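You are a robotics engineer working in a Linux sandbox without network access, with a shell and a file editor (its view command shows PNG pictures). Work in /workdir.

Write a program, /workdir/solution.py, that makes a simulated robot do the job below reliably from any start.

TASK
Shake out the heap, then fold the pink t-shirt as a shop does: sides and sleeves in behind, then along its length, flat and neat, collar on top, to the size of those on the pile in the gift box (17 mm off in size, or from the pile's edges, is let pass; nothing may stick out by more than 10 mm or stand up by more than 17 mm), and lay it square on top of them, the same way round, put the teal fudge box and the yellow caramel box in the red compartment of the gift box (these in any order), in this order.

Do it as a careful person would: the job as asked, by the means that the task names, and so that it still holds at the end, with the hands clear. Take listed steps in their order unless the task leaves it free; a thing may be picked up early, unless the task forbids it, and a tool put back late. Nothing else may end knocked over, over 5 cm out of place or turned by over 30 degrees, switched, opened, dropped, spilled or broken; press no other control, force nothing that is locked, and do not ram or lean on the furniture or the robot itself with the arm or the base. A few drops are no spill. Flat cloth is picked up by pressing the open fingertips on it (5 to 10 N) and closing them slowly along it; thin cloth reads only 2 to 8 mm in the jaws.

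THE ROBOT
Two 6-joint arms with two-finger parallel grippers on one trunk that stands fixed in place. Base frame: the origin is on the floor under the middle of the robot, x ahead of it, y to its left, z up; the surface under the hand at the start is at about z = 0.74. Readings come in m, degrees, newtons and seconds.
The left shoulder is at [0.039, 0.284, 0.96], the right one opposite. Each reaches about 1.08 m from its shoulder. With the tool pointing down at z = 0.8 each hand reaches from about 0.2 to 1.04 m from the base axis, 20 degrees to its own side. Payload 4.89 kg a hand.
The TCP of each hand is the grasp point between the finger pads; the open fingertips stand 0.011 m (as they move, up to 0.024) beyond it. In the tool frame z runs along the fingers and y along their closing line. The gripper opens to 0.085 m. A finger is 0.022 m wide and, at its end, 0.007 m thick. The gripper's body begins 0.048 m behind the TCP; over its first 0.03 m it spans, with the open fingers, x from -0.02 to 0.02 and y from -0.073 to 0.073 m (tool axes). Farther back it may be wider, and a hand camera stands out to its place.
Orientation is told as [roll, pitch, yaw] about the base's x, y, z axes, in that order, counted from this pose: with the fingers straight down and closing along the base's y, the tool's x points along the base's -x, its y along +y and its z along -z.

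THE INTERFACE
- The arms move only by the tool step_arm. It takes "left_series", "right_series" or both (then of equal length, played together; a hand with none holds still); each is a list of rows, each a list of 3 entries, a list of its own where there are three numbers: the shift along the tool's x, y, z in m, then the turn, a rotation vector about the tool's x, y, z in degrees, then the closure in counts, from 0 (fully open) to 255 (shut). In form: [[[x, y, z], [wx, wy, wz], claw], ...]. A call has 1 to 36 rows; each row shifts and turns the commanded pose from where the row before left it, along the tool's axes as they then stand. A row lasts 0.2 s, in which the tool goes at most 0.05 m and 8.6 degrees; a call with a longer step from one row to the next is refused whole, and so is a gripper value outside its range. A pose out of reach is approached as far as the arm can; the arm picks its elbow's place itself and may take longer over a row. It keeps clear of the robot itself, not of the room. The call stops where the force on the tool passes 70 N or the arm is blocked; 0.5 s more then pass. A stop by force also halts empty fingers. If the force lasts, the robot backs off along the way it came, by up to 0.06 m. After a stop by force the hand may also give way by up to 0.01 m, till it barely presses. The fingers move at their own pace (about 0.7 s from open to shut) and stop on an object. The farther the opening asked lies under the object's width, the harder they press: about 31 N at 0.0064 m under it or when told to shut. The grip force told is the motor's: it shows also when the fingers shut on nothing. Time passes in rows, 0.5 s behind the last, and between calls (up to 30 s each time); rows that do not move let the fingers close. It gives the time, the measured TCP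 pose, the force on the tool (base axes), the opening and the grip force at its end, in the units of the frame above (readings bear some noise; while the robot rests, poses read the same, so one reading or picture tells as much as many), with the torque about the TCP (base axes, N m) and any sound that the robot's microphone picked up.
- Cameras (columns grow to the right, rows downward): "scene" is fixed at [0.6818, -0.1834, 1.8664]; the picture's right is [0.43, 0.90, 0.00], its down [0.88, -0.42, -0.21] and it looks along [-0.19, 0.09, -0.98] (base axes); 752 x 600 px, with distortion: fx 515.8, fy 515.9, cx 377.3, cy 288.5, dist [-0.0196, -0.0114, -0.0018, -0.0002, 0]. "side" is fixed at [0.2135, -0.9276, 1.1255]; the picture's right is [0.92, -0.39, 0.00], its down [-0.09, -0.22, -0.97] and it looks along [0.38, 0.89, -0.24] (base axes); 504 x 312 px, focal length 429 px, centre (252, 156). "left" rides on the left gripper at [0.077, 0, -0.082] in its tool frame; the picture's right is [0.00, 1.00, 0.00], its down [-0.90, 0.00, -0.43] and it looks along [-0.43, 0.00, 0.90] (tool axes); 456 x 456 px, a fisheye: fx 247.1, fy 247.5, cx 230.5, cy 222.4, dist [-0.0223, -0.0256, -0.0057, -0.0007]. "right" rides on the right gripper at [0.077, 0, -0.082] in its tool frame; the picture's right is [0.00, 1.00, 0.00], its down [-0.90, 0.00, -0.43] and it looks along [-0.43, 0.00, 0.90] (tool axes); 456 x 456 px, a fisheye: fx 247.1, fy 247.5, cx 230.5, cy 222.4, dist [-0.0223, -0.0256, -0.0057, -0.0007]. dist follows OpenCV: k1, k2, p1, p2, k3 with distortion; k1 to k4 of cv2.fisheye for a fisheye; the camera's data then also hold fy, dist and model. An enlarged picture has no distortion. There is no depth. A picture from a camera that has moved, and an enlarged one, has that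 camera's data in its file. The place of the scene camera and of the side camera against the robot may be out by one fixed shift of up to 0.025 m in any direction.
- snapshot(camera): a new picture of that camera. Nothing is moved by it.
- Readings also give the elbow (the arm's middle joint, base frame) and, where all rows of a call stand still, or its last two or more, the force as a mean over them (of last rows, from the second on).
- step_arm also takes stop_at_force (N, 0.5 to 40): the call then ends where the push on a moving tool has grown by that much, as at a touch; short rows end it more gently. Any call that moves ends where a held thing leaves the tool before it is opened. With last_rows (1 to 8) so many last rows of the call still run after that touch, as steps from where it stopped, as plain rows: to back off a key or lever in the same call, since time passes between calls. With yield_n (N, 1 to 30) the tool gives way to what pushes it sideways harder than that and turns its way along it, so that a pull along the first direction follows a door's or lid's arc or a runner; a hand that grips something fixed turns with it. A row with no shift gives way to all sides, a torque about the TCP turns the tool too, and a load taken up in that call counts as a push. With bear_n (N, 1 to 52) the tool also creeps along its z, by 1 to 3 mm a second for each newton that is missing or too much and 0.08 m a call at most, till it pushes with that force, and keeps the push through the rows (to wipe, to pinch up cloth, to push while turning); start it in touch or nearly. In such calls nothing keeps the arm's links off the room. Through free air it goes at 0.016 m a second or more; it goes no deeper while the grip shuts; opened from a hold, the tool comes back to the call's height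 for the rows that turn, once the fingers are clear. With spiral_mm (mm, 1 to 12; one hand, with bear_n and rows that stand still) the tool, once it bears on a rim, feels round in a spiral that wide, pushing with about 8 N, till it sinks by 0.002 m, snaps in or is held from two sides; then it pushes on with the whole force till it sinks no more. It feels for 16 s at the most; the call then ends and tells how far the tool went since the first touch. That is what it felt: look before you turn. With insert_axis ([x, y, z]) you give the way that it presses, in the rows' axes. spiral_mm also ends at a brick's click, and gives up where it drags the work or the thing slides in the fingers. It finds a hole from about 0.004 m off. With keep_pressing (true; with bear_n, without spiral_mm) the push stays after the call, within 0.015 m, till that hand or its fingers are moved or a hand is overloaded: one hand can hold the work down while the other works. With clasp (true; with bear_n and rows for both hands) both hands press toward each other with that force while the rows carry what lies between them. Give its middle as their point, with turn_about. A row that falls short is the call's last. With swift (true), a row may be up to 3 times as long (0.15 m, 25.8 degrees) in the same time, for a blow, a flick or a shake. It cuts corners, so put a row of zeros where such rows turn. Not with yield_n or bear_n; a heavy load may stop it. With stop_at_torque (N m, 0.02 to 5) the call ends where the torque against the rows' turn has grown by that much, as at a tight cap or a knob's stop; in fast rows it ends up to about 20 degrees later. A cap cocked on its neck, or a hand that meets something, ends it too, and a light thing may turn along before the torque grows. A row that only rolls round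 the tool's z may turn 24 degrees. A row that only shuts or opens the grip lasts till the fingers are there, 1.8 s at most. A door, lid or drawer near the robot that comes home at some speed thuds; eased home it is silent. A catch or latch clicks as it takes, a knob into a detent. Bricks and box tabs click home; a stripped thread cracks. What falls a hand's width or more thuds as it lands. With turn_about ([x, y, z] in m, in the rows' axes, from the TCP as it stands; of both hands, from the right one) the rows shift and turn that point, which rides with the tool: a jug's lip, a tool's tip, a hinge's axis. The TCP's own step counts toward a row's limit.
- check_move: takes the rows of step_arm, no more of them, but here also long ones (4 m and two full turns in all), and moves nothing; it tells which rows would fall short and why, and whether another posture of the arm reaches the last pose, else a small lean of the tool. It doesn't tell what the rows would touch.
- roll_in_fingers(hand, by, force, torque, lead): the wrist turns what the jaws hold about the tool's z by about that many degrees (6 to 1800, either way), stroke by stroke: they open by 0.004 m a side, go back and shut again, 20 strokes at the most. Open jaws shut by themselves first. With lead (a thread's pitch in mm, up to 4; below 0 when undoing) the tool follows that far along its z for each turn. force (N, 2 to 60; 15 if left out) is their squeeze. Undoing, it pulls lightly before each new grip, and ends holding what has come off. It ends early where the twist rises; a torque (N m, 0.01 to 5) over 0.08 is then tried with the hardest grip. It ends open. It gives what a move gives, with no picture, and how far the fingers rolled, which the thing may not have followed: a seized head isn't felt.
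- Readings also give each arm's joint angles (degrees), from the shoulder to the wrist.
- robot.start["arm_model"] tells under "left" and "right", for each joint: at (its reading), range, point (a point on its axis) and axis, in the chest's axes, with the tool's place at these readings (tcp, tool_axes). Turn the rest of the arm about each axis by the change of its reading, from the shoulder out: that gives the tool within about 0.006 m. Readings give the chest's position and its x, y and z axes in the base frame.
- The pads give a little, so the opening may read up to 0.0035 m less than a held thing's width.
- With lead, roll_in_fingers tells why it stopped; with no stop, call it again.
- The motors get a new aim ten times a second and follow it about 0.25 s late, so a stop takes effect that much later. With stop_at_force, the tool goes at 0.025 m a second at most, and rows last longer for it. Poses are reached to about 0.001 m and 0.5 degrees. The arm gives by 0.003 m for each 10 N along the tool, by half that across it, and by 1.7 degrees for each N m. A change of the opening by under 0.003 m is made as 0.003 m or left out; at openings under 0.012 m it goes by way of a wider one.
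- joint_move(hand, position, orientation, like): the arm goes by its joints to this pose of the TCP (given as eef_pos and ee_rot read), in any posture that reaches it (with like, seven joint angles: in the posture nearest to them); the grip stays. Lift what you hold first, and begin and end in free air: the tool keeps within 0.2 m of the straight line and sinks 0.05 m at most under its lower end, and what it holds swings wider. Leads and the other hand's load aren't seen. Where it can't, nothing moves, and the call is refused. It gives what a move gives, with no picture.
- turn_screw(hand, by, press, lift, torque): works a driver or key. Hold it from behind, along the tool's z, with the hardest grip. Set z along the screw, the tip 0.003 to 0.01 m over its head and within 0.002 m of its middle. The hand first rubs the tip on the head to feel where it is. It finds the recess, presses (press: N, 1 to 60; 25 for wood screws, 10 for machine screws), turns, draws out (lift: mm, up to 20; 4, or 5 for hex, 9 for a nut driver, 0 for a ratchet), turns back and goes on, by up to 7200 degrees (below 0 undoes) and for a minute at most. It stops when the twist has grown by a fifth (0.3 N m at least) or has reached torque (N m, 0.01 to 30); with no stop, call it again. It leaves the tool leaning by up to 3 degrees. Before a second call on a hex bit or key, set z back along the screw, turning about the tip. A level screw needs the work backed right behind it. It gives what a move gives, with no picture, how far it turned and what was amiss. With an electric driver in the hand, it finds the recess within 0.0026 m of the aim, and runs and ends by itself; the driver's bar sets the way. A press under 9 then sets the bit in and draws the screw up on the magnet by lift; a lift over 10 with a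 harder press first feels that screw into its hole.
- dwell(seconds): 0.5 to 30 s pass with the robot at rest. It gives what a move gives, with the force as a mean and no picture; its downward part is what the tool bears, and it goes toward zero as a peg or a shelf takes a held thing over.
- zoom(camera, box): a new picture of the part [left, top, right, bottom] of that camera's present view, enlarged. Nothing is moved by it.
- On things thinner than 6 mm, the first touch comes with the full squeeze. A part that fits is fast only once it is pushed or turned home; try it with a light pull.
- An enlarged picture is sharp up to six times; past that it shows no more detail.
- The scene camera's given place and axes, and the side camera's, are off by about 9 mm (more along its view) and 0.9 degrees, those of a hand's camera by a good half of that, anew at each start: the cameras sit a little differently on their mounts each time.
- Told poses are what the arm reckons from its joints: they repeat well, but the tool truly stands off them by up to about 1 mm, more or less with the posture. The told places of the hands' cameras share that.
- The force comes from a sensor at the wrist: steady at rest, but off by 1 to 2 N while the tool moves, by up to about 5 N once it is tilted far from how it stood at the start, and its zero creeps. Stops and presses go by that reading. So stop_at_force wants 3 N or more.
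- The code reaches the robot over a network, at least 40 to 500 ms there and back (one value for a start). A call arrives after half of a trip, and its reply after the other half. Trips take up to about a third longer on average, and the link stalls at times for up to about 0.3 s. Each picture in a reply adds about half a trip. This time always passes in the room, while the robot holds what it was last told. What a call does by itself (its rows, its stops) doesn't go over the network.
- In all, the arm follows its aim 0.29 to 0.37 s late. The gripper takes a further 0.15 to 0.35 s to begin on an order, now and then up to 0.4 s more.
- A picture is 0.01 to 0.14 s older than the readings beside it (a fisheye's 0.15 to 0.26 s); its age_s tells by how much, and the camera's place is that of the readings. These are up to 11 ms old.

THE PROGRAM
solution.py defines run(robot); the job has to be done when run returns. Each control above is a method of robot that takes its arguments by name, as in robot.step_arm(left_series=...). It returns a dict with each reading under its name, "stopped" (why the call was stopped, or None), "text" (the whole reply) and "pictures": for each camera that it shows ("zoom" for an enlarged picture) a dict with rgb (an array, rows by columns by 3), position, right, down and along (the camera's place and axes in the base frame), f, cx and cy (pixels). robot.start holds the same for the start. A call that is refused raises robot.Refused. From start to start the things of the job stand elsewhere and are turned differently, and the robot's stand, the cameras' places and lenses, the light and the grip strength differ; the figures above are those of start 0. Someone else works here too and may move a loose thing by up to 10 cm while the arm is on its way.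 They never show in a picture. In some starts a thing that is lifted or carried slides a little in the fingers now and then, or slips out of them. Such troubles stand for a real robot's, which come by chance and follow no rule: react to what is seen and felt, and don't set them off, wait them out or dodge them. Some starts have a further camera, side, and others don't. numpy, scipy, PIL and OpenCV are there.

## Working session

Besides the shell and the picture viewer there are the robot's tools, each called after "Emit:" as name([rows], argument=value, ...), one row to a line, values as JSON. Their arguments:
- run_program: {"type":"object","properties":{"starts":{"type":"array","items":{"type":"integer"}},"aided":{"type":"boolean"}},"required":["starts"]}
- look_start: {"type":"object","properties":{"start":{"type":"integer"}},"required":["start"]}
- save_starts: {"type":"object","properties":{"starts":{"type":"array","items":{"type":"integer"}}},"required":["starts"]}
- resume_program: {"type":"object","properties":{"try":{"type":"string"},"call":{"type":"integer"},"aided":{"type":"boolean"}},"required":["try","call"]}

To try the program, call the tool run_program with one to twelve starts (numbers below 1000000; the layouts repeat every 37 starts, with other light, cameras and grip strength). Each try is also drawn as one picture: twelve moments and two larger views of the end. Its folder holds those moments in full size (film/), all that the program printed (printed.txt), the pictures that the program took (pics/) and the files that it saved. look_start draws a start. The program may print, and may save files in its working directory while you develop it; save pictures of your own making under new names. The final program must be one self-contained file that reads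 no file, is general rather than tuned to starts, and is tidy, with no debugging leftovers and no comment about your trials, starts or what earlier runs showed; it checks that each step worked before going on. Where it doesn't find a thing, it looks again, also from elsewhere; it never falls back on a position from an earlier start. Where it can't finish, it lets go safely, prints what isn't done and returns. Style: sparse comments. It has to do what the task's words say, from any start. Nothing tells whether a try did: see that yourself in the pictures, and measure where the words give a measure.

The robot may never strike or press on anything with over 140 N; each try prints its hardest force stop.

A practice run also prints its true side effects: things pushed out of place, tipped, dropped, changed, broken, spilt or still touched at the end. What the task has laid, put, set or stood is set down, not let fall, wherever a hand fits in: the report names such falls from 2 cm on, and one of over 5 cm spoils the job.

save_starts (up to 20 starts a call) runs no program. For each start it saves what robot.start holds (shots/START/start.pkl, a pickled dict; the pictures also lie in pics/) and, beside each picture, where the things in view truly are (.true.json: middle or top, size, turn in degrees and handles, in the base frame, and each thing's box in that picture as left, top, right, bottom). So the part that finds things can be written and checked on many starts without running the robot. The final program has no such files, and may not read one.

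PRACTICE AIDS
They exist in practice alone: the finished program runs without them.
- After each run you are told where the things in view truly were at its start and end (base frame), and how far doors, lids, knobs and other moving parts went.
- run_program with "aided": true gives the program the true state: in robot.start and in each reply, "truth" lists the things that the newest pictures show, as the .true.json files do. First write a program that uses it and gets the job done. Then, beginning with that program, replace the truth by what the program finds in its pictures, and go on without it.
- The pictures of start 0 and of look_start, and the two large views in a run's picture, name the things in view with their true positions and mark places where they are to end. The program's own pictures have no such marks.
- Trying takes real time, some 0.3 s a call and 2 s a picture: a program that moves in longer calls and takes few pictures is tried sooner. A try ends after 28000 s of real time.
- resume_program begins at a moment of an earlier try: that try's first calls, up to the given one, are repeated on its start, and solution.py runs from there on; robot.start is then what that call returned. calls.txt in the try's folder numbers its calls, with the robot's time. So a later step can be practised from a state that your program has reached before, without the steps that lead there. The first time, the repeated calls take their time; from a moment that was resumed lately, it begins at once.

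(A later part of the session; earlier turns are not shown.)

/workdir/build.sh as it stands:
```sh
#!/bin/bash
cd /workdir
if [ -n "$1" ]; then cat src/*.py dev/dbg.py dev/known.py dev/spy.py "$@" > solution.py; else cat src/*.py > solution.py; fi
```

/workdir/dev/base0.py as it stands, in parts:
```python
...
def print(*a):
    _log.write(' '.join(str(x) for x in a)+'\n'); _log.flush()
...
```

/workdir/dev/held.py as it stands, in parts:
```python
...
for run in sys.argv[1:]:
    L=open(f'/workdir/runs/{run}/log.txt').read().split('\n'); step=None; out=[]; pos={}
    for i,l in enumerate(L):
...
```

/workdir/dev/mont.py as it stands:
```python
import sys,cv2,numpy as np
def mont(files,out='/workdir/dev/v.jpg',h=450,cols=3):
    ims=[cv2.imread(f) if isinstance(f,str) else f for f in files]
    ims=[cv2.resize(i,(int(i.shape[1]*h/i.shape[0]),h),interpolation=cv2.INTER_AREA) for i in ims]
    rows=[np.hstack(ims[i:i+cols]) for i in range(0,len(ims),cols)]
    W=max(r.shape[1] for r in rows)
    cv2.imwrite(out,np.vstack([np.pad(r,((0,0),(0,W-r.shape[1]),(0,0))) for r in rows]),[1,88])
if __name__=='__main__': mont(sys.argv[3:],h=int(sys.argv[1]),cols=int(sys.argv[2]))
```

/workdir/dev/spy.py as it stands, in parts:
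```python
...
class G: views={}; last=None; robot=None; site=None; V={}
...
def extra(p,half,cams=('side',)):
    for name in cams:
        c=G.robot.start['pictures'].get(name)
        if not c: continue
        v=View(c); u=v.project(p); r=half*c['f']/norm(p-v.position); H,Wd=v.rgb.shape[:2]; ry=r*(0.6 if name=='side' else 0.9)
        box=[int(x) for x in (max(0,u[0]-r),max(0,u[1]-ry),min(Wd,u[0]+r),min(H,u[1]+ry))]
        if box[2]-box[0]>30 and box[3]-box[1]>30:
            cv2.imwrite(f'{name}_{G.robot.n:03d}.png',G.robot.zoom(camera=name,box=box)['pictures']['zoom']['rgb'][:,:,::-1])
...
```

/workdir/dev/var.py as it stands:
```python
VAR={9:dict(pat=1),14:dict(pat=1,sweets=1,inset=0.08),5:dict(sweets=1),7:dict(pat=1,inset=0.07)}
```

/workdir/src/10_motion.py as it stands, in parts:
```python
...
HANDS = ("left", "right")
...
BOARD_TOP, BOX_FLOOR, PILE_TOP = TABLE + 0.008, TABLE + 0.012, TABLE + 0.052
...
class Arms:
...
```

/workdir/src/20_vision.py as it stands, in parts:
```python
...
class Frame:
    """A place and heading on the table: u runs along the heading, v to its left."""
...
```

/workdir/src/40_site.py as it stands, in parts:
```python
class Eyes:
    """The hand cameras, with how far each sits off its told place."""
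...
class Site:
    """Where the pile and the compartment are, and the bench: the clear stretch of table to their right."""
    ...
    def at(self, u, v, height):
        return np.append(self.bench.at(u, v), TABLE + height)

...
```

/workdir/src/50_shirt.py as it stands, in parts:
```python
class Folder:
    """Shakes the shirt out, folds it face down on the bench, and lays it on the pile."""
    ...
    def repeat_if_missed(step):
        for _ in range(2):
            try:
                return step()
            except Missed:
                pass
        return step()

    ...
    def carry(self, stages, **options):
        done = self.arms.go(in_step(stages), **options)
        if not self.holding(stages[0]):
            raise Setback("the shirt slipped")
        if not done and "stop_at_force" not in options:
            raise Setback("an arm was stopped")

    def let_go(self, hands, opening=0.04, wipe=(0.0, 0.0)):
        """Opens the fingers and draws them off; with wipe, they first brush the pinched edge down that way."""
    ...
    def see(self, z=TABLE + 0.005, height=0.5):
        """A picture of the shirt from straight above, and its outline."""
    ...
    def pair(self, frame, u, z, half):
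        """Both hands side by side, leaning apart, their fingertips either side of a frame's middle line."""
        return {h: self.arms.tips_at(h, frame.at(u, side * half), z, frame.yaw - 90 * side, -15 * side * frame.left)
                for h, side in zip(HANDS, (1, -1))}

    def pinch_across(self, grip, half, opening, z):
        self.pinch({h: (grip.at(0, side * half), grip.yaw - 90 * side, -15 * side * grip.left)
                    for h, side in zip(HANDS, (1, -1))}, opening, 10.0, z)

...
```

View /workdir/dev/v.jpg

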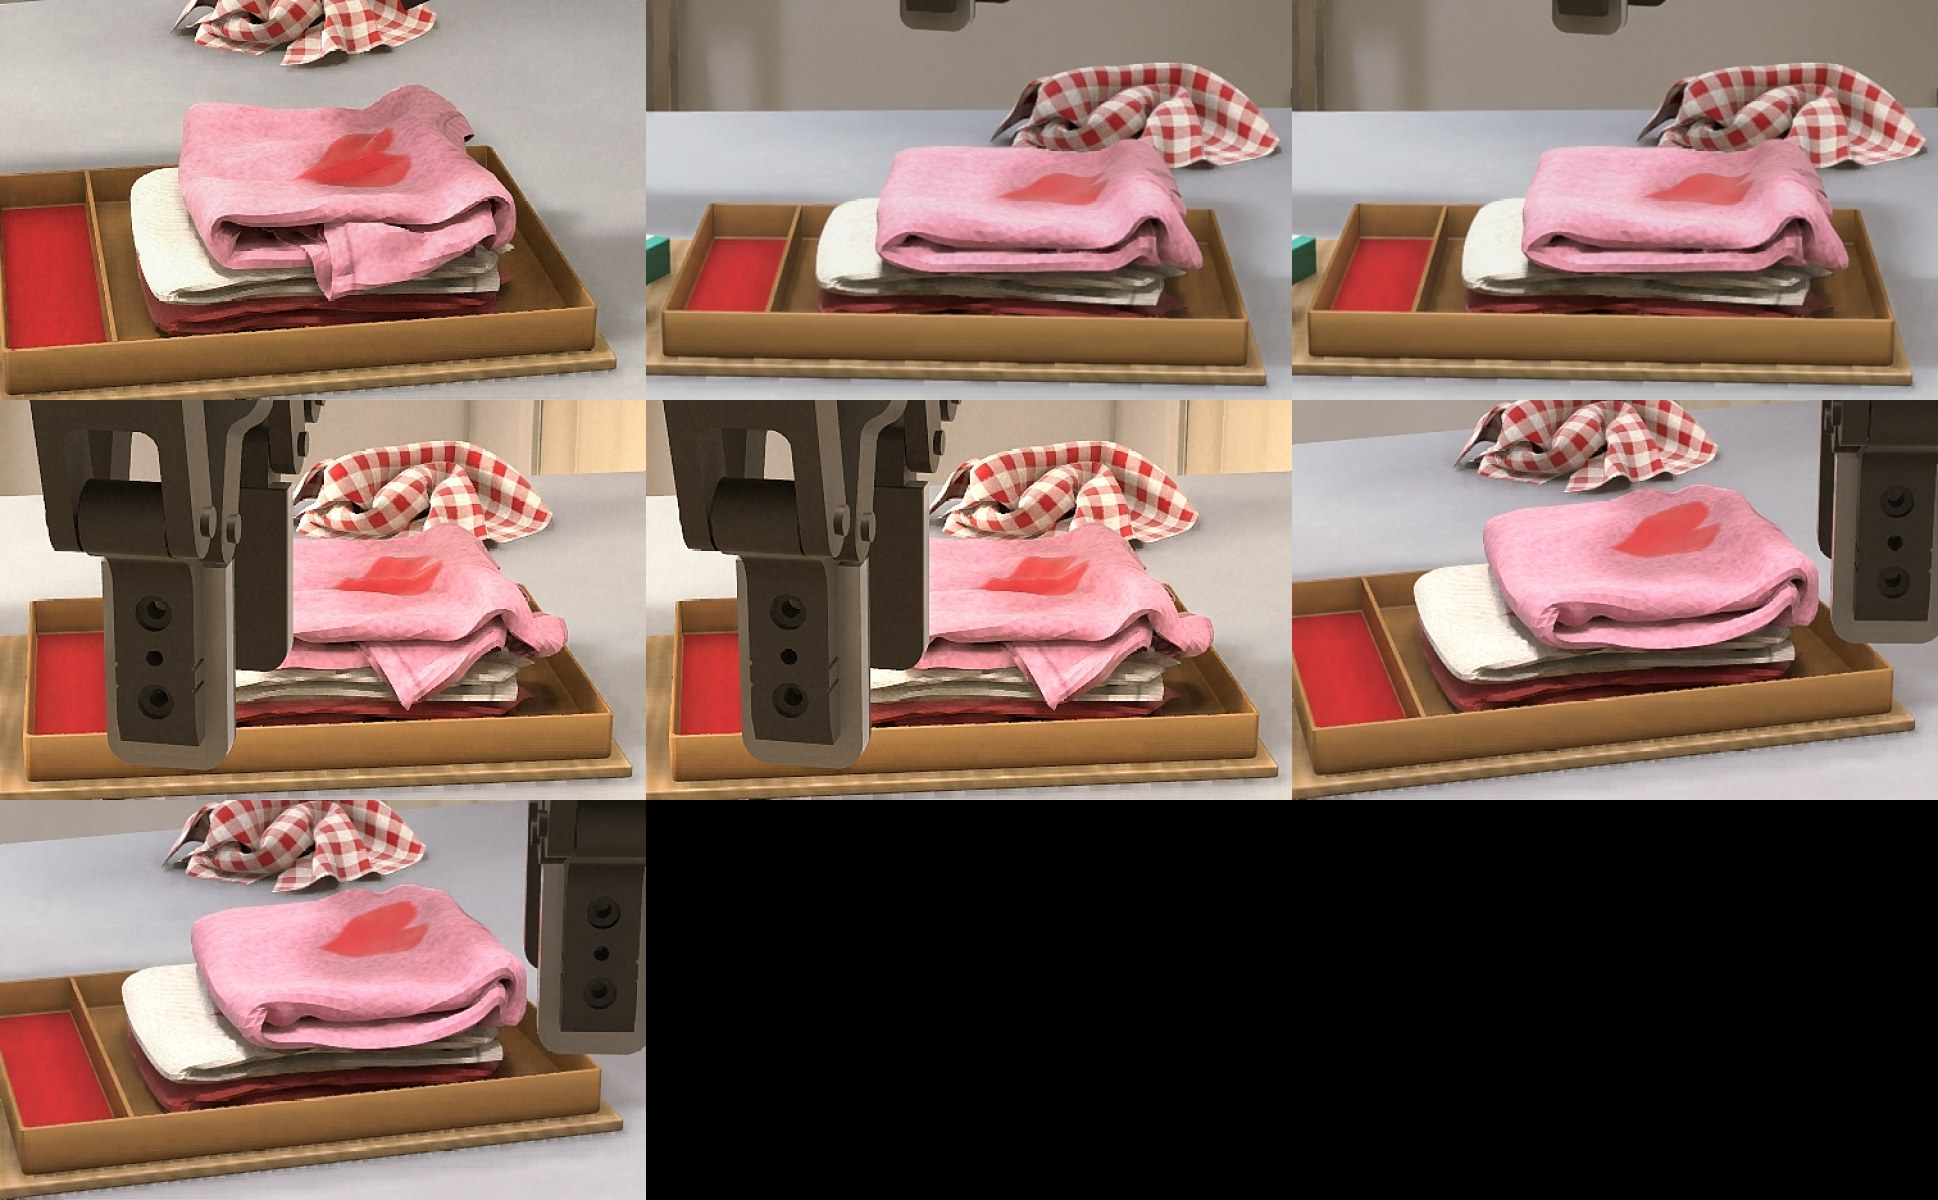

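```bash
cd /workdir && awk '/STEP fold_length/,/STEP square_up/' runs/021_start51/log.txt | cut -c1-210 | grep -v '^     >' | head -90; ls runs/019_start9/*.png runs/019_start7/*.png | tr '\n' ' '
```

```text
STEP fold_length call 61
[62] step_arm n=8 {'swift': True} wall 734 t=128.2
     left [0.5048, 0.2446, 1.0424] [0.2, -0.3, 1.5] [0.3, 0.3, 0.1] 0.085 0.1
     right [0.6432, -0.1475, 1.1576] [-0.1, 0.0, 1.5] [0.2, 0.3, -1.1] 0.085 0.0
    T [[0.825, -0.107, 0.765], [0.825, -0.206, 0.761], [0.543, -0.217, 0.761], [0.506, -0.14, 0.754]] [0.407, -0.179, 0.742] 0.55 0.779
[63] snapshot n=0 {'camera': 'right'} wall 736 t=None
SEEN [ 0.032 -0.096] [0.465 0.1  ] body (0.8282,-0.1593) yaw 2.9 size 0.4295 x 0.1924
[64] step_arm n=7 {'swift': True} wall 739 t=131.4
     left [0.4313, -0.0982, 0.8504] [-0.4, -14.7, -88.0] [0.7, 0.8, 0.0] 0.0406 0.1
     right [0.4359, -0.2541, 0.8505] [0.0, -15.0, 92.3] [-1.3, 1.0, 0.2] 0.0398 0.0
[65] step_arm n=4 {} wall 745 t=133.1
     left [0.4308, -0.0981, 0.7698] [0.2, -15.3, -88.1] [-0.1, 0.5, 0.6] 0.0406 0.0
     right [0.4358, -0.2534, 0.7698] [-0.1, -14.8, 91.7] [-0.8, -0.1, 0.6] 0.0398 0.1
    T [[0.825, -0.107, 0.765], [0.825, -0.206, 0.761], [0.543, -0.218, 0.76], [0.506, -0.14, 0.754]] [0.407, -0.179, 0.742] 0.55 0.779
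[66] step_arm n=1 {'bear_n': 10.0} wall 791 t=139.0
     left [0.431, -0.0999, 0.7687] [0.4, -15.6, -88.2] [-0.3, 0.3, 10.6] 0.0062 7.8
     right [0.4374, -0.252, 0.7694] [-0.3, -14.8, 91.7] [-0.3, 0.6, 8.8] 0.0031 27.1
    T [[0.815, -0.109, 0.767], [0.818, -0.211, 0.76], [0.531, -0.22, 0.761], [0.491, -0.141, 0.755]] [0.413, -0.179, 0.744] 0.53 0.779
[67] step_arm n=20 {} wall 835 t=143.9
     left [0.7564, -0.0847, 0.7918] [-0.4, -14.7, -87.9] [0.4, 0.5, 1.1] 0.0059 6.6
     right [0.7614, -0.2438, 0.7918] [0.3, -15.1, 91.8] [-0.9, 0.2, 0.9] 0.0031 27.5
    T [[0.775, -0.122, 0.751], [0.779, -0.212, 0.748], [0.725, -0.232, 0.752], [0.735, -0.136, 0.755]] [0.741, -0.168, 0.772] 0.25 0.784
[68] step_arm n=1 {} wall 848 t=145.5
     left [0.7564, -0.0846, 0.7912] [-0.4, -14.7, -87.9] [0.4, 1.0, 0.3] 0.0351 0.1
     right [0.7612, -0.244, 0.7914] [0.4, -15.1, 91.8] [-0.9, 0.0, 0.7] 0.0351 0.1
    T [[0.775, -0.122, 0.752], [0.778, -0.21, 0.752], [0.723, -0.231, 0.753], [0.734, -0.137, 0.755]] [0.733, -0.168, 0.774] 0.25 0.79
[69] step_arm n=3 {} wall 858 t=147.0
     left [0.7962, -0.0751, 0.8647] [-0.4, -14.7, -87.9] [0.4, 1.2, -0.6] 0.0351 0.1
     right [0.8011, -0.2502, 0.8648] [0.4, -15.1, 91.8] [-1.1, -0.2, -1.2] 0.0351 0.0
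    T [[0.776, -0.122, 0.749], [0.78, -0.209, 0.749], [0.724, -0.232, 0.752], [0.735, -0.137, 0.756]] [0.809, -0.17, 0.742] 0.29 0.775
STEP lay_on_pile call 69
[70] step_arm n=9 {'swift': True} wall 865 t=149.7
     left [0.5417, 0.2197, 1.0781] [-0.2, -0.3, -3.5] [0.4, 0.4, -0.1] 0.085 0.1
     right [0.4497, -0.4999, 1.0804] [0.3, -0.1, -20.1] [-0.2, 0.7, -0.5] 0.0351 0.1
    T [[0.776, -0.122, 0.749], [0.78, -0.209, 0.749], [0.724, -0.232, 0.752], [0.735, -0.137, 0.756]] [0.809, -0.17, 0.742] 0.29 0.775
[71] snapshot n=0 {'camera': 'left'} wall 866 t=None
PILE (0.5150,0.2222) yaw -3.6 size 0.2294 x 0.1912 | COMP (0.3511,0.2342) yaw 86.4 size 0.2395 x 0.0494
[72] step_arm n=7 {'swift': True} wall 869 t=152.8
     left [0.5051, 0.2469, 1.04] [0.2, 0.1, 1.3] [0.4, 0.3, 0.1] 0.085 0.1
     right [0.7281, -0.1648, 1.0755] [-0.2, 0.1, 1.6] [0.2, 0.1, -0.2] 0.0846 0.0
[73] snapshot n=0 {'camera': 'right'} wall 871 t=None
SEEN [ 0.227 -0.095] [0.451 0.102] body (0.8084,-0.1591) yaw 2.6 size 0.2144 x 0.1896
BUNDLE (0.7056,-0.1629) yaw 2.9 size 0.2232 x 0.1968 out 0.0053 print 0.0033 vs pile [ 0.2142 -0.3725] 6.4
[74] step_arm n=7 {'swift': True} wall 875 t=156.2
     left [0.7546, -0.0903, 0.8453] [0.0, -14.8, -86.8] [0.7, 0.8, 0.5] 0.0605 0.1
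     right [0.7609, -0.2304, 0.8459] [0.1, -15.0, 93.0] [-1.3, -0.3, -0.6] 0.0601 0.1
[75] step_arm n=4 {} wall 883 t=157.9
     left [0.7538, -0.0905, 0.7683] [-0.2, -15.3, -87.3] [0.3, 1.1, 4.6] 0.0608 1.0
     right [0.7607, -0.2302, 0.7692] [0.2, -15.0, 92.9] [-1.4, 0.1, 5.3] 0.0605 1.7
    T [[0.776, -0.122, 0.749], [0.78, -0.209, 0.748], [0.723, -0.232, 0.744], [0.735, -0.136, 0.756]] [0.81, -0.169, 0.742] 0.29 0.774
[76] step_arm n=1 {'bear_n': 10.0} wall 937 t=161.8
     left [0.7543, -0.0909, 0.7733] [-0.3, -15.6, -87.2] [-1.8, 1.0, 11.4] 0.0125 27.7
     right [0.761, -0.2303, 0.7739] [-0.4, -15.0, 92.9] [-1.5, -0.4, 10.4] 0.0125 24.2
    T [[0.758, -0.123, 0.754], [0.767, -0.211, 0.746], [0.741, -0.23, 0.744], [0.743, -0.139, 0.755]] [0.795, -0.171, 0.742] 0.23 0.78
[77] step_arm n=8 {} wall 995 t=164.4
     left [0.5824, -0.0989, 1.0031] [0.2, -14.6, -87.4] [0.9, 0.4, -0.5] 0.0117 26.6
     right [0.5913, -0.2411, 1.0046] [0.2, -15.1, 92.8] [-0.8, 0.6, -1.0] 0.0117 22.3
    T [[0.586, -0.13, 0.983], [0.595, -0.221, 0.975], [0.584, -0.239, 0.957], [0.573, -0.147, 0.981]] [0.611, -0.179, 0.955] 0.1 1.008
[78] step_arm n=16 {} wall 1084 t=168.5
     left [0.3862, 0.3017, 0.9865] [0.1, -14.9, -93.3] [0.5, 0.7, 0.4] 0.0117 25.6
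     right [0.379, 0.1584, 0.9862] [0.1, -14.7, 86.5] [-0.6, 0.5, -0.2] 0.0117 22.1
    T [[0.387, 0.27, 0.966], [0.385, 0.178, 0.957], [0.372, 0.161, 0.938], [0.372, 0.255, 0.964]] [0.406, 0.22, 0.937] 0.11 0.991
[79] step_arm n=9 {} wall 1117 t=171.2
     left [0.5512, 0.2918, 0.8333] [0.0, -14.8, -93.7] [-1.1, 0.2, 2.7] 0.0117 25.6
     right [0.5435, 0.1484, 0.8334] [0.2, -15.3, 86.5] [-1.8, 1.1, 1.7] 0.0117 21.7
    T [[0.552, 0.26, 0.813], [0.55, 0.168, 0.804], [0.524, 0.152, 0.799], [0.537, 0.245, 0.813]] [0.555, 0.207, 0.795] 0.22 0.838
[80] step_arm n=1 {} wall 1137 t=172.9
     left [0.552, 0.2916, 0.8321] [0.0, -14.8, -93.7] [-0.1, 0.7, 0.3] 0.0449 0.1
     right [0.5434, 0.1484, 0.8324] [0.2, -15.3, 86.5] [-1.1, 0.2, 0.1] 0.0449 0.1
    T [[0.56, 0.258, 0.815], [0.557, 0.167, 0.806], [0.519, 0.152, 0.8], [0.537, 0.244, 0.814]] [0.559, 0.205, 0.795] 0.24 0.838
[81] step_arm n=4 {} wall 1149 t=174.5
     left [0.6128, 0.2966, 0.9059] [0.0, -14.8, -93.7] [0.5, 1.5, 0.0] 0.0449 0.0
     right [0.6027, 0.1365, 0.9065] [0.2, -15.3, 86.5] [-1.6, 0.0, -1.0] 0.0449 0.0
    T [[0.608, 0.253, 0.812], [0.598, 0.165, 0.806], [0.56, 0.148, 0.802], [0.579, 0.242, 0.812]] [0.596, 0.202, 0.795] 0.25 0.839
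STEP square_up call 81
runs/019_start7/film.png runs/019_start7/plan_027.png runs/019_start7/plan_035.png runs/019_start7/plan_047.png runs/019_start7/plan_055.png runs/019_start7/plan_063.png runs/019_start7/plan_073.png runs/019_start7/plan_083.png runs/019_start7/plan_085.png runs/019_start7/plan_099.png runs/019_start7/plan_110.png runs/019_start7/plan_118.png runs/019_start7/plan_120.png runs/019_start7/plan_131.png runs/019_start7/plan_140.png runs/019_start7/plan_156.png runs/019_start7/plan_167.png runs/019_start7/plan_175.png runs/019_start9/film.png runs/019_start9/plan_027.png runs/019_start9/plan_035.png runs/019_start9/plan_047.png runs/019_start9/plan_055.png runs/019_start9/plan_063.png runs/019_start9/plan_073.png runs/019_start9/plan_083.png runs/019_start9/plan_085.png runs/019_start9/plan_096.png runs/019_start9/plan_104.png runs/019_start9/plan_116.png runs/019_start9/plan_118.png runs/019_start9/plan_132.png runs/019_start9/plan_140.png runs/019_start9/plan_142.png runs/019_start9/plan_153.png runs/019_start9/plan_161.png runs/019_start9/plan_163.png runs/019_start9/plan_176.png runs/019_start9/plan_184.png runs/019_start9/plan_186.png runs/019_start9/plan_194.png runs/019_start9/plan_206.png runs/019_start9/plan_214.png runs/019_start9/plan_226.png runs/019_start9/plan_234.png runs/019_start9/plan_242.png runs/019_start9/plan_252.png runs/019_start9/plan_262.png runs/019_start9/plan_272.png runs/019_start9/plan_282.png runs/019_start9/plan_284.png runs/019_start9/plan_296.png runs/019_start9/plan_308.png runs/019_start9/plan_320.png 
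```

```bash
cd /workdir && grep -E '^(SITE|HEIGHT|STEP)' runs/021_start51/log.txt; cat > dev/mkstate.py <<'E'
"""writes dev/state.py for resuming RUN at the start of STEP; prints the call"""
import re,sys
run,step=sys.argv[1:3]; S={'off':{}}
num=r'(-?[0-9.]+(?:e-?\d+)?)'
fr=lambda t:[[float(x) for x in m if x] for m in re.findall(r'\(%s,%s\) yaw %s size %s x %s'%((num,)*5),t)]
arr=lambda t:[float(x) for x in re.findall(num,t)]
for l in open(f'/workdir/runs/{run}/log.txt'):
    if l.startswith('SITE'):
        S['bench'],S['edge']=fr(l)
        for h,a in re.findall(r"'(left|right)': array\(\[([^\]]*)\]",l): S['off'][h]=arr(a)
    if l.startswith('HEIGHT'): S['off'][l.split()[1]]=arr(l[l.index('['):])
    if l.startswith('PILE'): S['pile'],S['comp']=fr(l)
    if l.startswith('STEP '+step): print(l.strip()); break
S['step']=step
open('/workdir/dev/state.py','w').write('STATE=%r\n'%S)
E
cat > dev/res.py <<'E'
def main(robot):
    S=STATE; F_=lambda a:Frame(a[:2],*a[2:])
    G.V=V=VAR.get('res',{})
    for k,x in V.items(): setattr(Folder,k,x)
    arms=Arms(robot); site=Site.__new__(Site); G.site=site
    site.arms,site.eyes=arms,Eyes(arms); site.eyes.offset={h:np.array(o) for h,o in S['off'].items()}
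    site.pile,site.compartment,site.bench,site.edge=(F_(S[k]) for k in ('pile','comp','bench','edge')); site.heap=None; site.heap_views=[]
    F=Folder(site); F.fussy=False; F.middle=site.bench.at(0.34 if S['step']=='lay_on_pile' else 0.23)
    names='take_up shake_by_one_cuff take_second_cuff shake_by_both_cuffs smooth fold_left fold_right fold_length lay_on_pile square_up'.split()
    for n in names[names.index(S['step']):names.index(V.get('last','square_up'))+1]: F.repeat_if_missed(getattr(F,n))
    if V.get('last'): F.see()
E
python3 dev/mkstate.py 021_start51 lay_on_pile; cat dev/state.py; sed -n 68,71p runs/021_start51/calls.txt | cut -c1-150
```

```text
HEIGHT left [-0.0033 -0.0021 -0.0064]
SITE {'left': array([-0.0033, -0.0021, -0.0064]), 'right': array([-0.0076,  0.0024, -0.    ])} bench (0.3672,-0.1780) yaw 1.6 size 0.0000 x 0.0000 edge (0.2421,0.2414) yaw -3.4 size 0.0000 x 0.0000
STEP take_up call 15
STEP shake_by_one_cuff call 20
STEP take_second_cuff call 22
STEP shake_by_both_cuffs call 27
STEP smooth call 33
STEP fold_left call 41
HEIGHT right [-0.0076  0.0024  0.005 ]
STEP fold_right call 53
STEP fold_length call 61
STEP lay_on_pile call 69
STEP square_up call 81
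STEP lay_on_pile call 69
STATE={'off': {'left': [-0.0033, -0.0021, -0.0064], 'right': [-0.0076, 0.0024, 0.005]}, 'bench': [0.3672, -0.178, 1.6, 0.0, 0.0], 'edge': [0.2421, 0.2414, -3.4, 0.0, 0.0], 'pile': [0.5153, 0.2221, -3.6, 0.2296, 0.1909], 'comp': [0.3513, 0.2343, 86.4, 0.2388, 0.0497], 'step': 'lay_on_pile'}
68 145.5 s step_arm
69 147.0 s step_arm
70 149.7 s step_arm
71 150.0 s snapshot
```

```bash
cd /workdir && cat > dev/carry.py <<'E'
def side_shot(F,half=0.2): extra(np.append(F.site.pile.origin,0.85),half,('side',))
def move_by_fold(self,bundle,z):
    pile,half=self.site.pile,G.V.get('half',0.068); inset=G.V.get('ins',0.017)
    grip=Frame(bundle.at(inset-bundle.length/2),bundle.yaw)
    self.pinch_across(grip,half,G.V.get('open',0.05),z+0.006)
    half+=0.001; hanging=bundle.length-0.025; self.middle=bundle.origin
    self.carry([self.pair(grip,0.03,z+0.07,half),self.pair(grip,0.15,z+0.21,half),self.pair(grip,0.17,PILE_TOP+hanging+0.04,half)])
    self.middle=pile.origin
    start,end=bundle.length/2+0.02,-bundle.length/2+G.V.get('end',0.025)
    way=[(start,hanging+0.04)]+[(start,hanging+0.02)]*3
    self.carry([self.pair(pile,u,PILE_TOP+h,half) for u,h in way],step=0.035); side_shot(self,0.25)
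    way=((start-0.015,hanging),(start-0.065,hanging-0.025),(end+0.025,0.05),(end,0.015))
    self.carry([self.pair(pile,u,PILE_TOP+h,half) for u,h in way],step=0.03); side_shot(self)
    self.let_go(HANDS,0.045,-G.V.get('wipe',0.0)*pile.along)
def move_wide(self,bundle,z):
    pile,half=self.site.pile,0.065; inset=G.V.get('ins',0.045)
    grip=Frame(bundle.at(bundle.length/2-inset),bundle.yaw)
    self.pinch_across(grip,half,G.V.get('open',0.08),z+0.006)
    half+=0.001; hanging=bundle.length-0.065; self.middle=bundle.origin
    self.carry([self.pair(grip,-0.03,z+0.07,half),self.pair(grip,-0.13,z+0.2,half),self.pair(grip,-0.15,PILE_TOP+hanging+0.04,half)])
    self.middle=pile.origin
    start,end=-bundle.length/2-0.02,bundle.length/2-G.V.get('end',0.065)
    way=[(start,hanging+0.04)]+[(start,hanging+0.02)]*3
    self.carry([self.pair(pile,u,PILE_TOP+h,half) for u,h in way],step=0.035); side_shot(self,0.25)
    way=((start+0.015,hanging),(start+0.065,hanging-0.025),(end-0.025,0.05),(end,G.V.get('land',0.025)))
    self.carry([self.pair(pile,u,PILE_TOP+h,half) for u,h in way],step=0.03); side_shot(self)
    self.let_go(HANDS,0.045,G.V.get('wipe',0.04)*pile.along)
_mb=Folder.move_bundle
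Folder.move_bundle=lambda s,b,z: {'F':move_by_fold,'W':move_wide}.get(G.V.get('carry'),_mb)(s,b,z)
E
echo "VAR={'res':dict(carry='F',pat=1)}" > dev/var.py; ./build.sh dev/end.py dev/var.py dev/carry.py dev/state.py dev/res.py
```

```text
(no output)
```

Emit:
resume_program(try="021_start51", call=69, aided=true)

```text
start 51: the program ran to its end; ended at 161 s after 7 calls; force stops 0; side effects: gift tee is still touched; picture: runs/022_start51/film.png
truly, at the start (base frame, m): pink t-shirt middle [0.652, -0.422, 0.772], its own corners (two of the hem, then the upper outer ends) [[0.676, -0.498, 0.741], [0.65, -0.43, 0.741], [0.736, -0.351, 0.741], [0.591, -0.494, 0.741]], the middle of its top edge [0.654, -0.336, 0.745], 21% lying open; teal fudge box middle [0.265, 0.289, 0.76], turned -26.0 degrees; red compartment of the gift box top [0.351, 0.235, 0.752], turned -94.0 degrees; yellow caramel box middle [0.258, 0.193, 0.76], turned 6.0 degrees; folded white t-shirt middle [0.514, 0.222, 0.783], turned -94.0 degrees; folded red t-shirt middle [0.52, 0.219, 0.762], turned -94.0 degrees; brown gift box middle [0.487, 0.225, 0.762], turned -94.0 degrees; present board middle [0.454, 0.228, 0.744], turned -94.0 degrees
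truly, at the end (base frame, m): pink t-shirt middle [0.686, -0.168, 0.752], its own corners (two of the hem, then the upper outer ends) [[0.762, -0.124, 0.749], [0.764, -0.214, 0.749], [0.708, -0.235, 0.752], [0.719, -0.138, 0.755]], the middle of its top edge [0.793, -0.17, 0.742], 27% lying open; teal fudge box middle [0.265, 0.289, 0.76], turned -26.0 degrees; red compartment of the gift box top [0.351, 0.235, 0.752], turned -94.0 degrees; yellow caramel box middle [0.258, 0.193, 0.76], turned 6.0 degrees; folded white t-shirt middle [0.514, 0.222, 0.783], turned -94.0 degrees; folded red t-shirt middle [0.52, 0.219, 0.762], turned -94.0 degrees; brown gift box middle [0.487, 0.225, 0.762], turned -94.0 degrees; present board middle [0.454, 0.228, 0.744], turned -94.0 degrees
```

```bash
cd /workdir; cut -c1-200 runs/022_start51/log.txt | tail -30; cat runs/022_start51/printed.txt | tail
```

```text
[6] step_arm n=4 {} wall 27 t=158.3
     left [0.6079, -0.0945, 0.7702] [0.3, -15.1, -87.3] [-0.4, 1.2, 4.0] 0.0503 0.1
     right [0.6156, -0.2408, 0.7705] [-0.4, -14.9, 93.2] [-0.8, 0.8, 4.7] 0.0503 1.0
    T [[0.776, -0.122, 0.749], [0.779, -0.21, 0.749], [0.723, -0.232, 0.752], [0.734, -0.136, 0.756]] [0.809, -0.17, 0.742] 0.29 0.774
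[7] step_arm n=1 {'bear_n': 10.0} wall 58 t=161.0
     left [0.609, -0.0949, 0.7731] [0.3, -15.2, -87.3] [1.2, 1.4, 10.0] 0.0066 28.0
     right [0.6171, -0.2415, 0.7729] [-0.8, -14.9, 93.4] [0.7, -0.8, 10.8] 0.0086 23.0
    T [[0.762, -0.124, 0.749], [0.764, -0.214, 0.749], [0.708, -0.235, 0.752], [0.719, -0.138, 0.755]] [0.793, -0.17, 0.742] 0.27 0.777
Traceback (most recent call last):
  File "solution.py", line 1337, in run
    try: main(robot)
         ~~~~^^^^^^^
  File "solution.py", line 1411, in main
    for n in names[names.index(S['step']):names.index(V.get('last','square_up'))+1]: F.repeat_if_missed(getattr(F,n))
                                                                                     ~~~~~~~~~~~~~~~~~~^^^^^^^^^^^^^^
  File "solution.py", line 785, in repeat_if_missed
    return step()
  File "solution.py", line 1287, in g
    r=f(s,*a,**k)
  File "solution.py", line 1081, in lay_on_pile
    self.move_bundle(self.see_bundle(view, outline, self.bench, z), TABLE)
    ~~~~~~~~~~~~~~~~^^^^^^^^^^^^^^^^^^^^^^^^^^^^^^^^^^^^^^^^^^^^^^^^^^^^^^
  File "solution.py", line 1400, in <lambda>
    Folder.move_bundle=lambda s,b,z: {'F':move_by_fold,'W':move_wide}.get(G.V.get('carry'),_mb)(s,b,z)
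                                     ~~~~~~~~~~~~~~~~~~~~~~~~~~~~~~~~~~~~~~~~~~~~~~~~~~~~~~~~~~^^^^^^^
  File "solution.py", line 1378, in move_by_fold
    self.carry([self.pair(grip,0.03,z+0.07,half),self.pair(grip,0.15,z+0.21,half),self.pair(grip,0.17,PILE_TOP+hanging+0.04,half)])
    ~~~~~~~~~~^^^^^^^^^^^^^^^^^^^^^^^^^^^^^^^^^^^^^^^^^^^^^^^^^^^^^^^^^^^^^^^^^^^^^^^^^^^^^^^^^^^^^^^^^^^^^^^^^^^^^^^^^^^^^^^^^^^^^
TypeError: 'str' object is not callable
```

```bash
cd /workdir && sed -i "s/G.V.get('carry')/G.V.get('how')/" dev/carry.py && echo "VAR={'res':dict(how='F',pat=1)}" > dev/var.py; ./build.sh dev/end.py dev/var.py dev/carry.py dev/state.py dev/res.py; nproc; for r in runs/021_* runs/016_*; do echo $r $(grep -o 'wall [0-9]*' $r/log.txt | tail -1) $(stat -c %y $r/log.txt | cut -c12-19); done
```

```text
2
runs/021_start5 wall 1252 19:45:15
runs/021_start51 wall 1192 19:44:15
runs/021_start7 wall 1161 19:43:45
runs/021_start9 wall 1211 19:44:32
runs/016_start0 wall 77 17:17:09
runs/016_start10 wall 73 17:17:04
runs/016_start12 wall 155 17:17:22
runs/016_start13 wall 242 17:19:50
runs/016_start14 wall 204 17:19:16
runs/016_start15 wall 212 17:18:20
runs/016_start16 wall 85 17:16:15
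runs/016_start17 wall 69 17:17:02
runs/016_start2 wall 79 17:16:06
runs/016_start4 wall 69 17:16:57
runs/016_start5 wall 82 17:16:12
runs/016_start8 wall 78 17:16:08
```

Emit:
resume_program(try="021_start51", call=69, aided=true)

```text
start 51: the program ran to its end; ended at 198 s after 28 calls; force stops 0; side effects: none; picture: runs/023_start51/film.png
truly, at the start (base frame, m): pink t-shirt middle [0.652, -0.422, 0.772], its own corners (two of the hem, then the upper outer ends) [[0.676, -0.498, 0.741], [0.65, -0.43, 0.741], [0.736, -0.351, 0.741], [0.591, -0.494, 0.741]], the middle of its top edge [0.654, -0.336, 0.745], 21% lying open; teal fudge box middle [0.265, 0.289, 0.76], turned -26.0 degrees; red compartment of the gift box top [0.351, 0.235, 0.752], turned -94.0 degrees; yellow caramel box middle [0.258, 0.193, 0.76], turned 6.0 degrees; folded white t-shirt middle [0.514, 0.222, 0.783], turned -94.0 degrees; folded red t-shirt middle [0.52, 0.219, 0.762], turned -94.0 degrees; brown gift box middle [0.487, 0.225, 0.762], turned -94.0 degrees; present board middle [0.454, 0.228, 0.744], turned -94.0 degrees
truly, at the end (base frame, m): pink t-shirt middle [0.505, 0.223, 0.806], its own corners (two of the hem, then the upper outer ends) [[0.593, 0.254, 0.8], [0.573, 0.171, 0.808], [0.523, 0.159, 0.802], [0.544, 0.246, 0.81]], the middle of its top edge [0.615, 0.215, 0.795], 30% lying open; teal fudge box middle [0.265, 0.289, 0.76], turned -26.0 degrees; red compartment of the gift box top [0.351, 0.235, 0.752], turned -94.0 degrees; yellow caramel box middle [0.258, 0.193, 0.76], turned 6.0 degrees; folded white t-shirt middle [0.514, 0.222, 0.783], turned -94.0 degrees; folded red t-shirt middle [0.52, 0.219, 0.762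], turned -94.0 degrees; brown gift box middle [0.487, 0.225, 0.762], turned -94.0 degrees; present board middle [0.454, 0.228, 0.744], turned -94.0 degrees
```

```bash
cd /workdir; grep -E 'BUNDLE|EDGES|RESULT|PAT|SETB|Error|^    T' runs/023_start51/log.txt | uniq | cut -c1-190; python3 dev/mont.py 400 3 runs/023_start51/side_*.png runs/023_start51/plan_*.png
```

```text
    T [[0.776, -0.122, 0.749], [0.78, -0.209, 0.749], [0.724, -0.232, 0.752], [0.735, -0.137, 0.756]] [0.809, -0.17, 0.742] 0.29 0.775
BUNDLE (0.7058,-0.1628) yaw 2.8 size 0.2241 x 0.1968 out 0.0052 print 0.0033 vs pile [ 0.2137 -0.3724] 6.3
    T [[0.775, -0.122, 0.749], [0.779, -0.21, 0.749], [0.723, -0.232, 0.752], [0.734, -0.136, 0.756]] [0.809, -0.17, 0.742] 0.29 0.774
    T [[0.762, -0.124, 0.75], [0.764, -0.213, 0.751], [0.708, -0.234, 0.752], [0.719, -0.138, 0.755]] [0.794, -0.17, 0.742] 0.27 0.776
    T [[0.777, -0.128, 0.856], [0.789, -0.205, 0.865], [0.789, -0.227, 0.927], [0.777, -0.133, 0.912]] [0.801, -0.165, 0.841] 0.09 1.055
    T [[0.648, 0.245, 0.842], [0.648, 0.168, 0.851], [0.645, 0.145, 0.912], [0.647, 0.24, 0.899]] [0.668, 0.206, 0.827] 0.09 1.04
    T [[0.592, 0.253, 0.801], [0.569, 0.171, 0.81], [0.522, 0.159, 0.801], [0.542, 0.246, 0.809]] [0.614, 0.214, 0.795] 0.27 0.835
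    T [[0.593, 0.254, 0.8], [0.573, 0.171, 0.808], [0.523, 0.159, 0.802], [0.544, 0.246, 0.81]] [0.615, 0.215, 0.795] 0.29 0.827
    T [[0.593, 0.254, 0.8], [0.573, 0.171, 0.808], [0.523, 0.159, 0.802], [0.544, 0.246, 0.81]] [0.615, 0.215, 0.795] 0.29 0.826
BUNDLE (0.5139,0.2245) yaw -1.1 size 0.2266 x 0.2054 out 0.0028 print 0.0037 vs pile [-0.0013  0.0025] 2.3
EDGES [-1. -1. 13.  9.]
RESULT  top 0.826 corners [[-104, 98], [-101, -99], [105, -87], [94, 108]] z [0.805, 0.798, 0.804, 0.806] hem [[77, 37], [62, -47]] neck [101.   0.]
    T [[0.593, 0.254, 0.8], [0.573, 0.171, 0.808], [0.523, 0.159, 0.802], [0.544, 0.246, 0.81]] [0.615, 0.215, 0.795] 0.3 0.825
PAT 0.0093 [-0.2  0.3  3.9]
    T [[0.593, 0.254, 0.8], [0.573, 0.171, 0.808], [0.523, 0.159, 0.802], [0.544, 0.246, 0.81]] [0.615, 0.215, 0.795] 0.3 0.825
    T [[0.593, 0.253, 0.8], [0.573, 0.171, 0.808], [0.523, 0.159, 0.802], [0.544, 0.246, 0.809]] [0.615, 0.215, 0.795] 0.3 0.826
PAT 0.01 [0.  0.6 4.6]
    T [[0.593, 0.253, 0.8], [0.573, 0.171, 0.808], [0.523, 0.159, 0.802], [0.544, 0.246, 0.81]] [0.615, 0.214, 0.795] 0.3 0.825
    T [[0.593, 0.253, 0.8], [0.573, 0.171, 0.808], [0.523, 0.159, 0.802], [0.544, 0.246, 0.81]] [0.615, 0.215, 0.795] 0.3 0.825
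PAT 0.0096 [-0.9  0.2  4.5]
    T [[0.593, 0.254, 0.8], [0.573, 0.171, 0.808], [0.523, 0.159, 0.802], [0.544, 0.246, 0.81]] [0.615, 0.215, 0.795] 0.3 0.825
BUNDLE (0.5116,0.2237) yaw -0.6 size 0.2341 x 0.2046 out 0.0024 print 0.0037 vs pile [-0.0035  0.0015] 2.8
EDGES [ 1.  4. 13.  6.]
RESULT  top 0.825 corners [[-109, 97], [-111, -97], [105, -87], [95, 107]] z [0.801, 0.803, 0.805, 0.806] hem [[77, 37], [62, -47]] neck [101.   0.][ WARN:0@0.038] global loadsave.cpp:275 findDecoder imread_('runs/023_start51/side_*.png'): can't open/read file: check file path/integrity
Traceback (most recent call last):
  File "/workdir/dev/mont.py", line 8, in <module>
    if __name__=='__main__': mont(sys.argv[3:],h=int(sys.argv[1]),cols=int(sys.argv[2]))
                             ~~~~^^^^^^^^^^^^^^^^^^^^^^^^^^^^^^^^^^^^^^^^^^^^^^^^^^^^^^^
  File "/workdir/dev/mont.py", line 4, in mont
    ims=[cv2.resize(i,(int(i.shape[1]*h/i.shape[0]),h),interpolation=cv2.INTER_AREA) for i in ims]
                           ^^^^^^^
AttributeError: 'NoneType' object has no attribute 'shape'
```

View /workdir/dev/v.jpg

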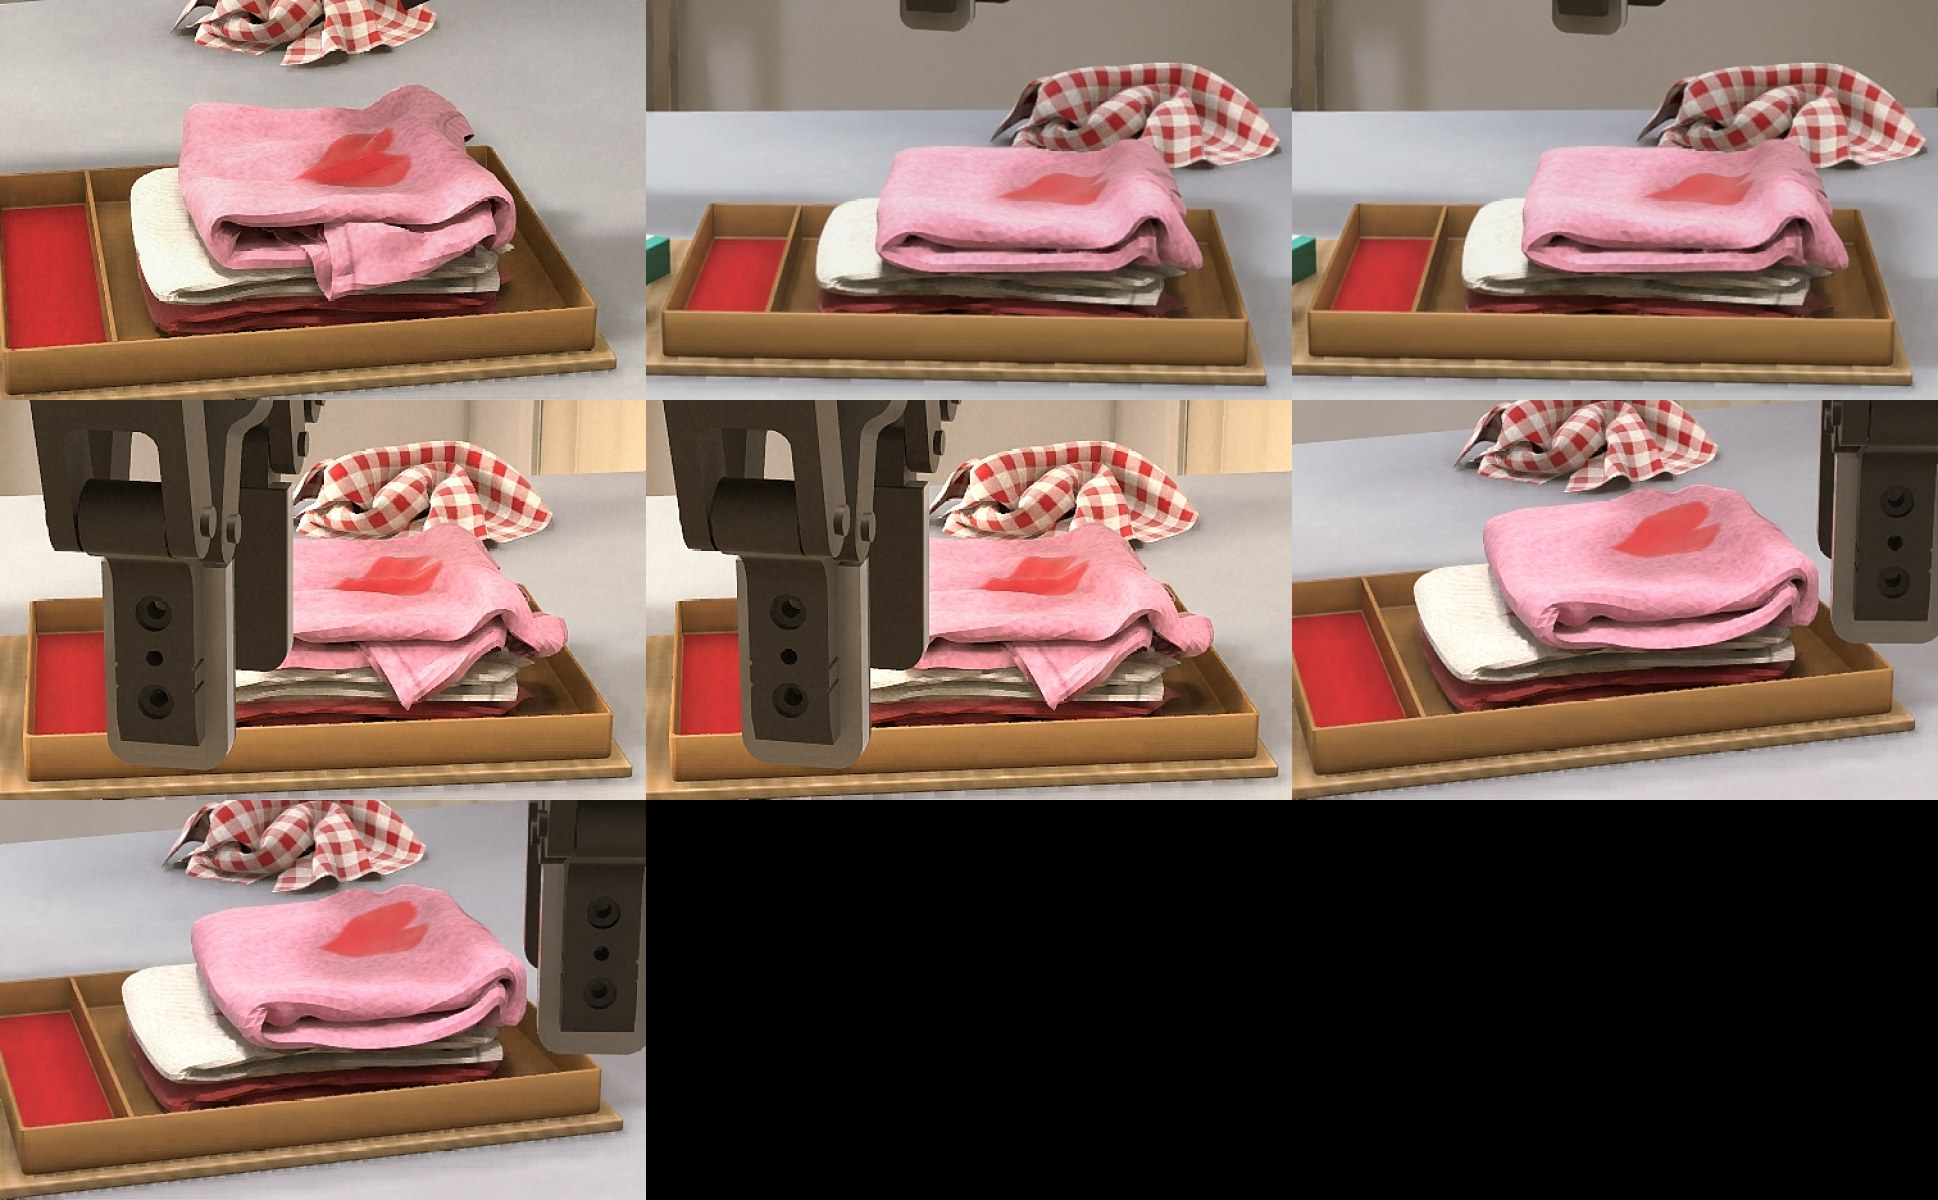

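```bash
cd /workdir && ls runs/023_start51 runs/023_start51/film; python3 dev/mont.py 480 3 runs/023_start51/plan_*.png
```

```text
runs/023_start51:
calls.txt
film
film.png
log.txt
pics
plan_004.png
plan_014.png
plan_028.png
printed.txt
solution.py
views.pkl

runs/023_start51/film:
00_146s.png
01_153s.png
02_153s.png
03_162s.png
04_162s.png
05_171s.png
06_171s.png
07_181s.png
08_181s.png
09_191s.png
10_191s.png
11_198s.png
```

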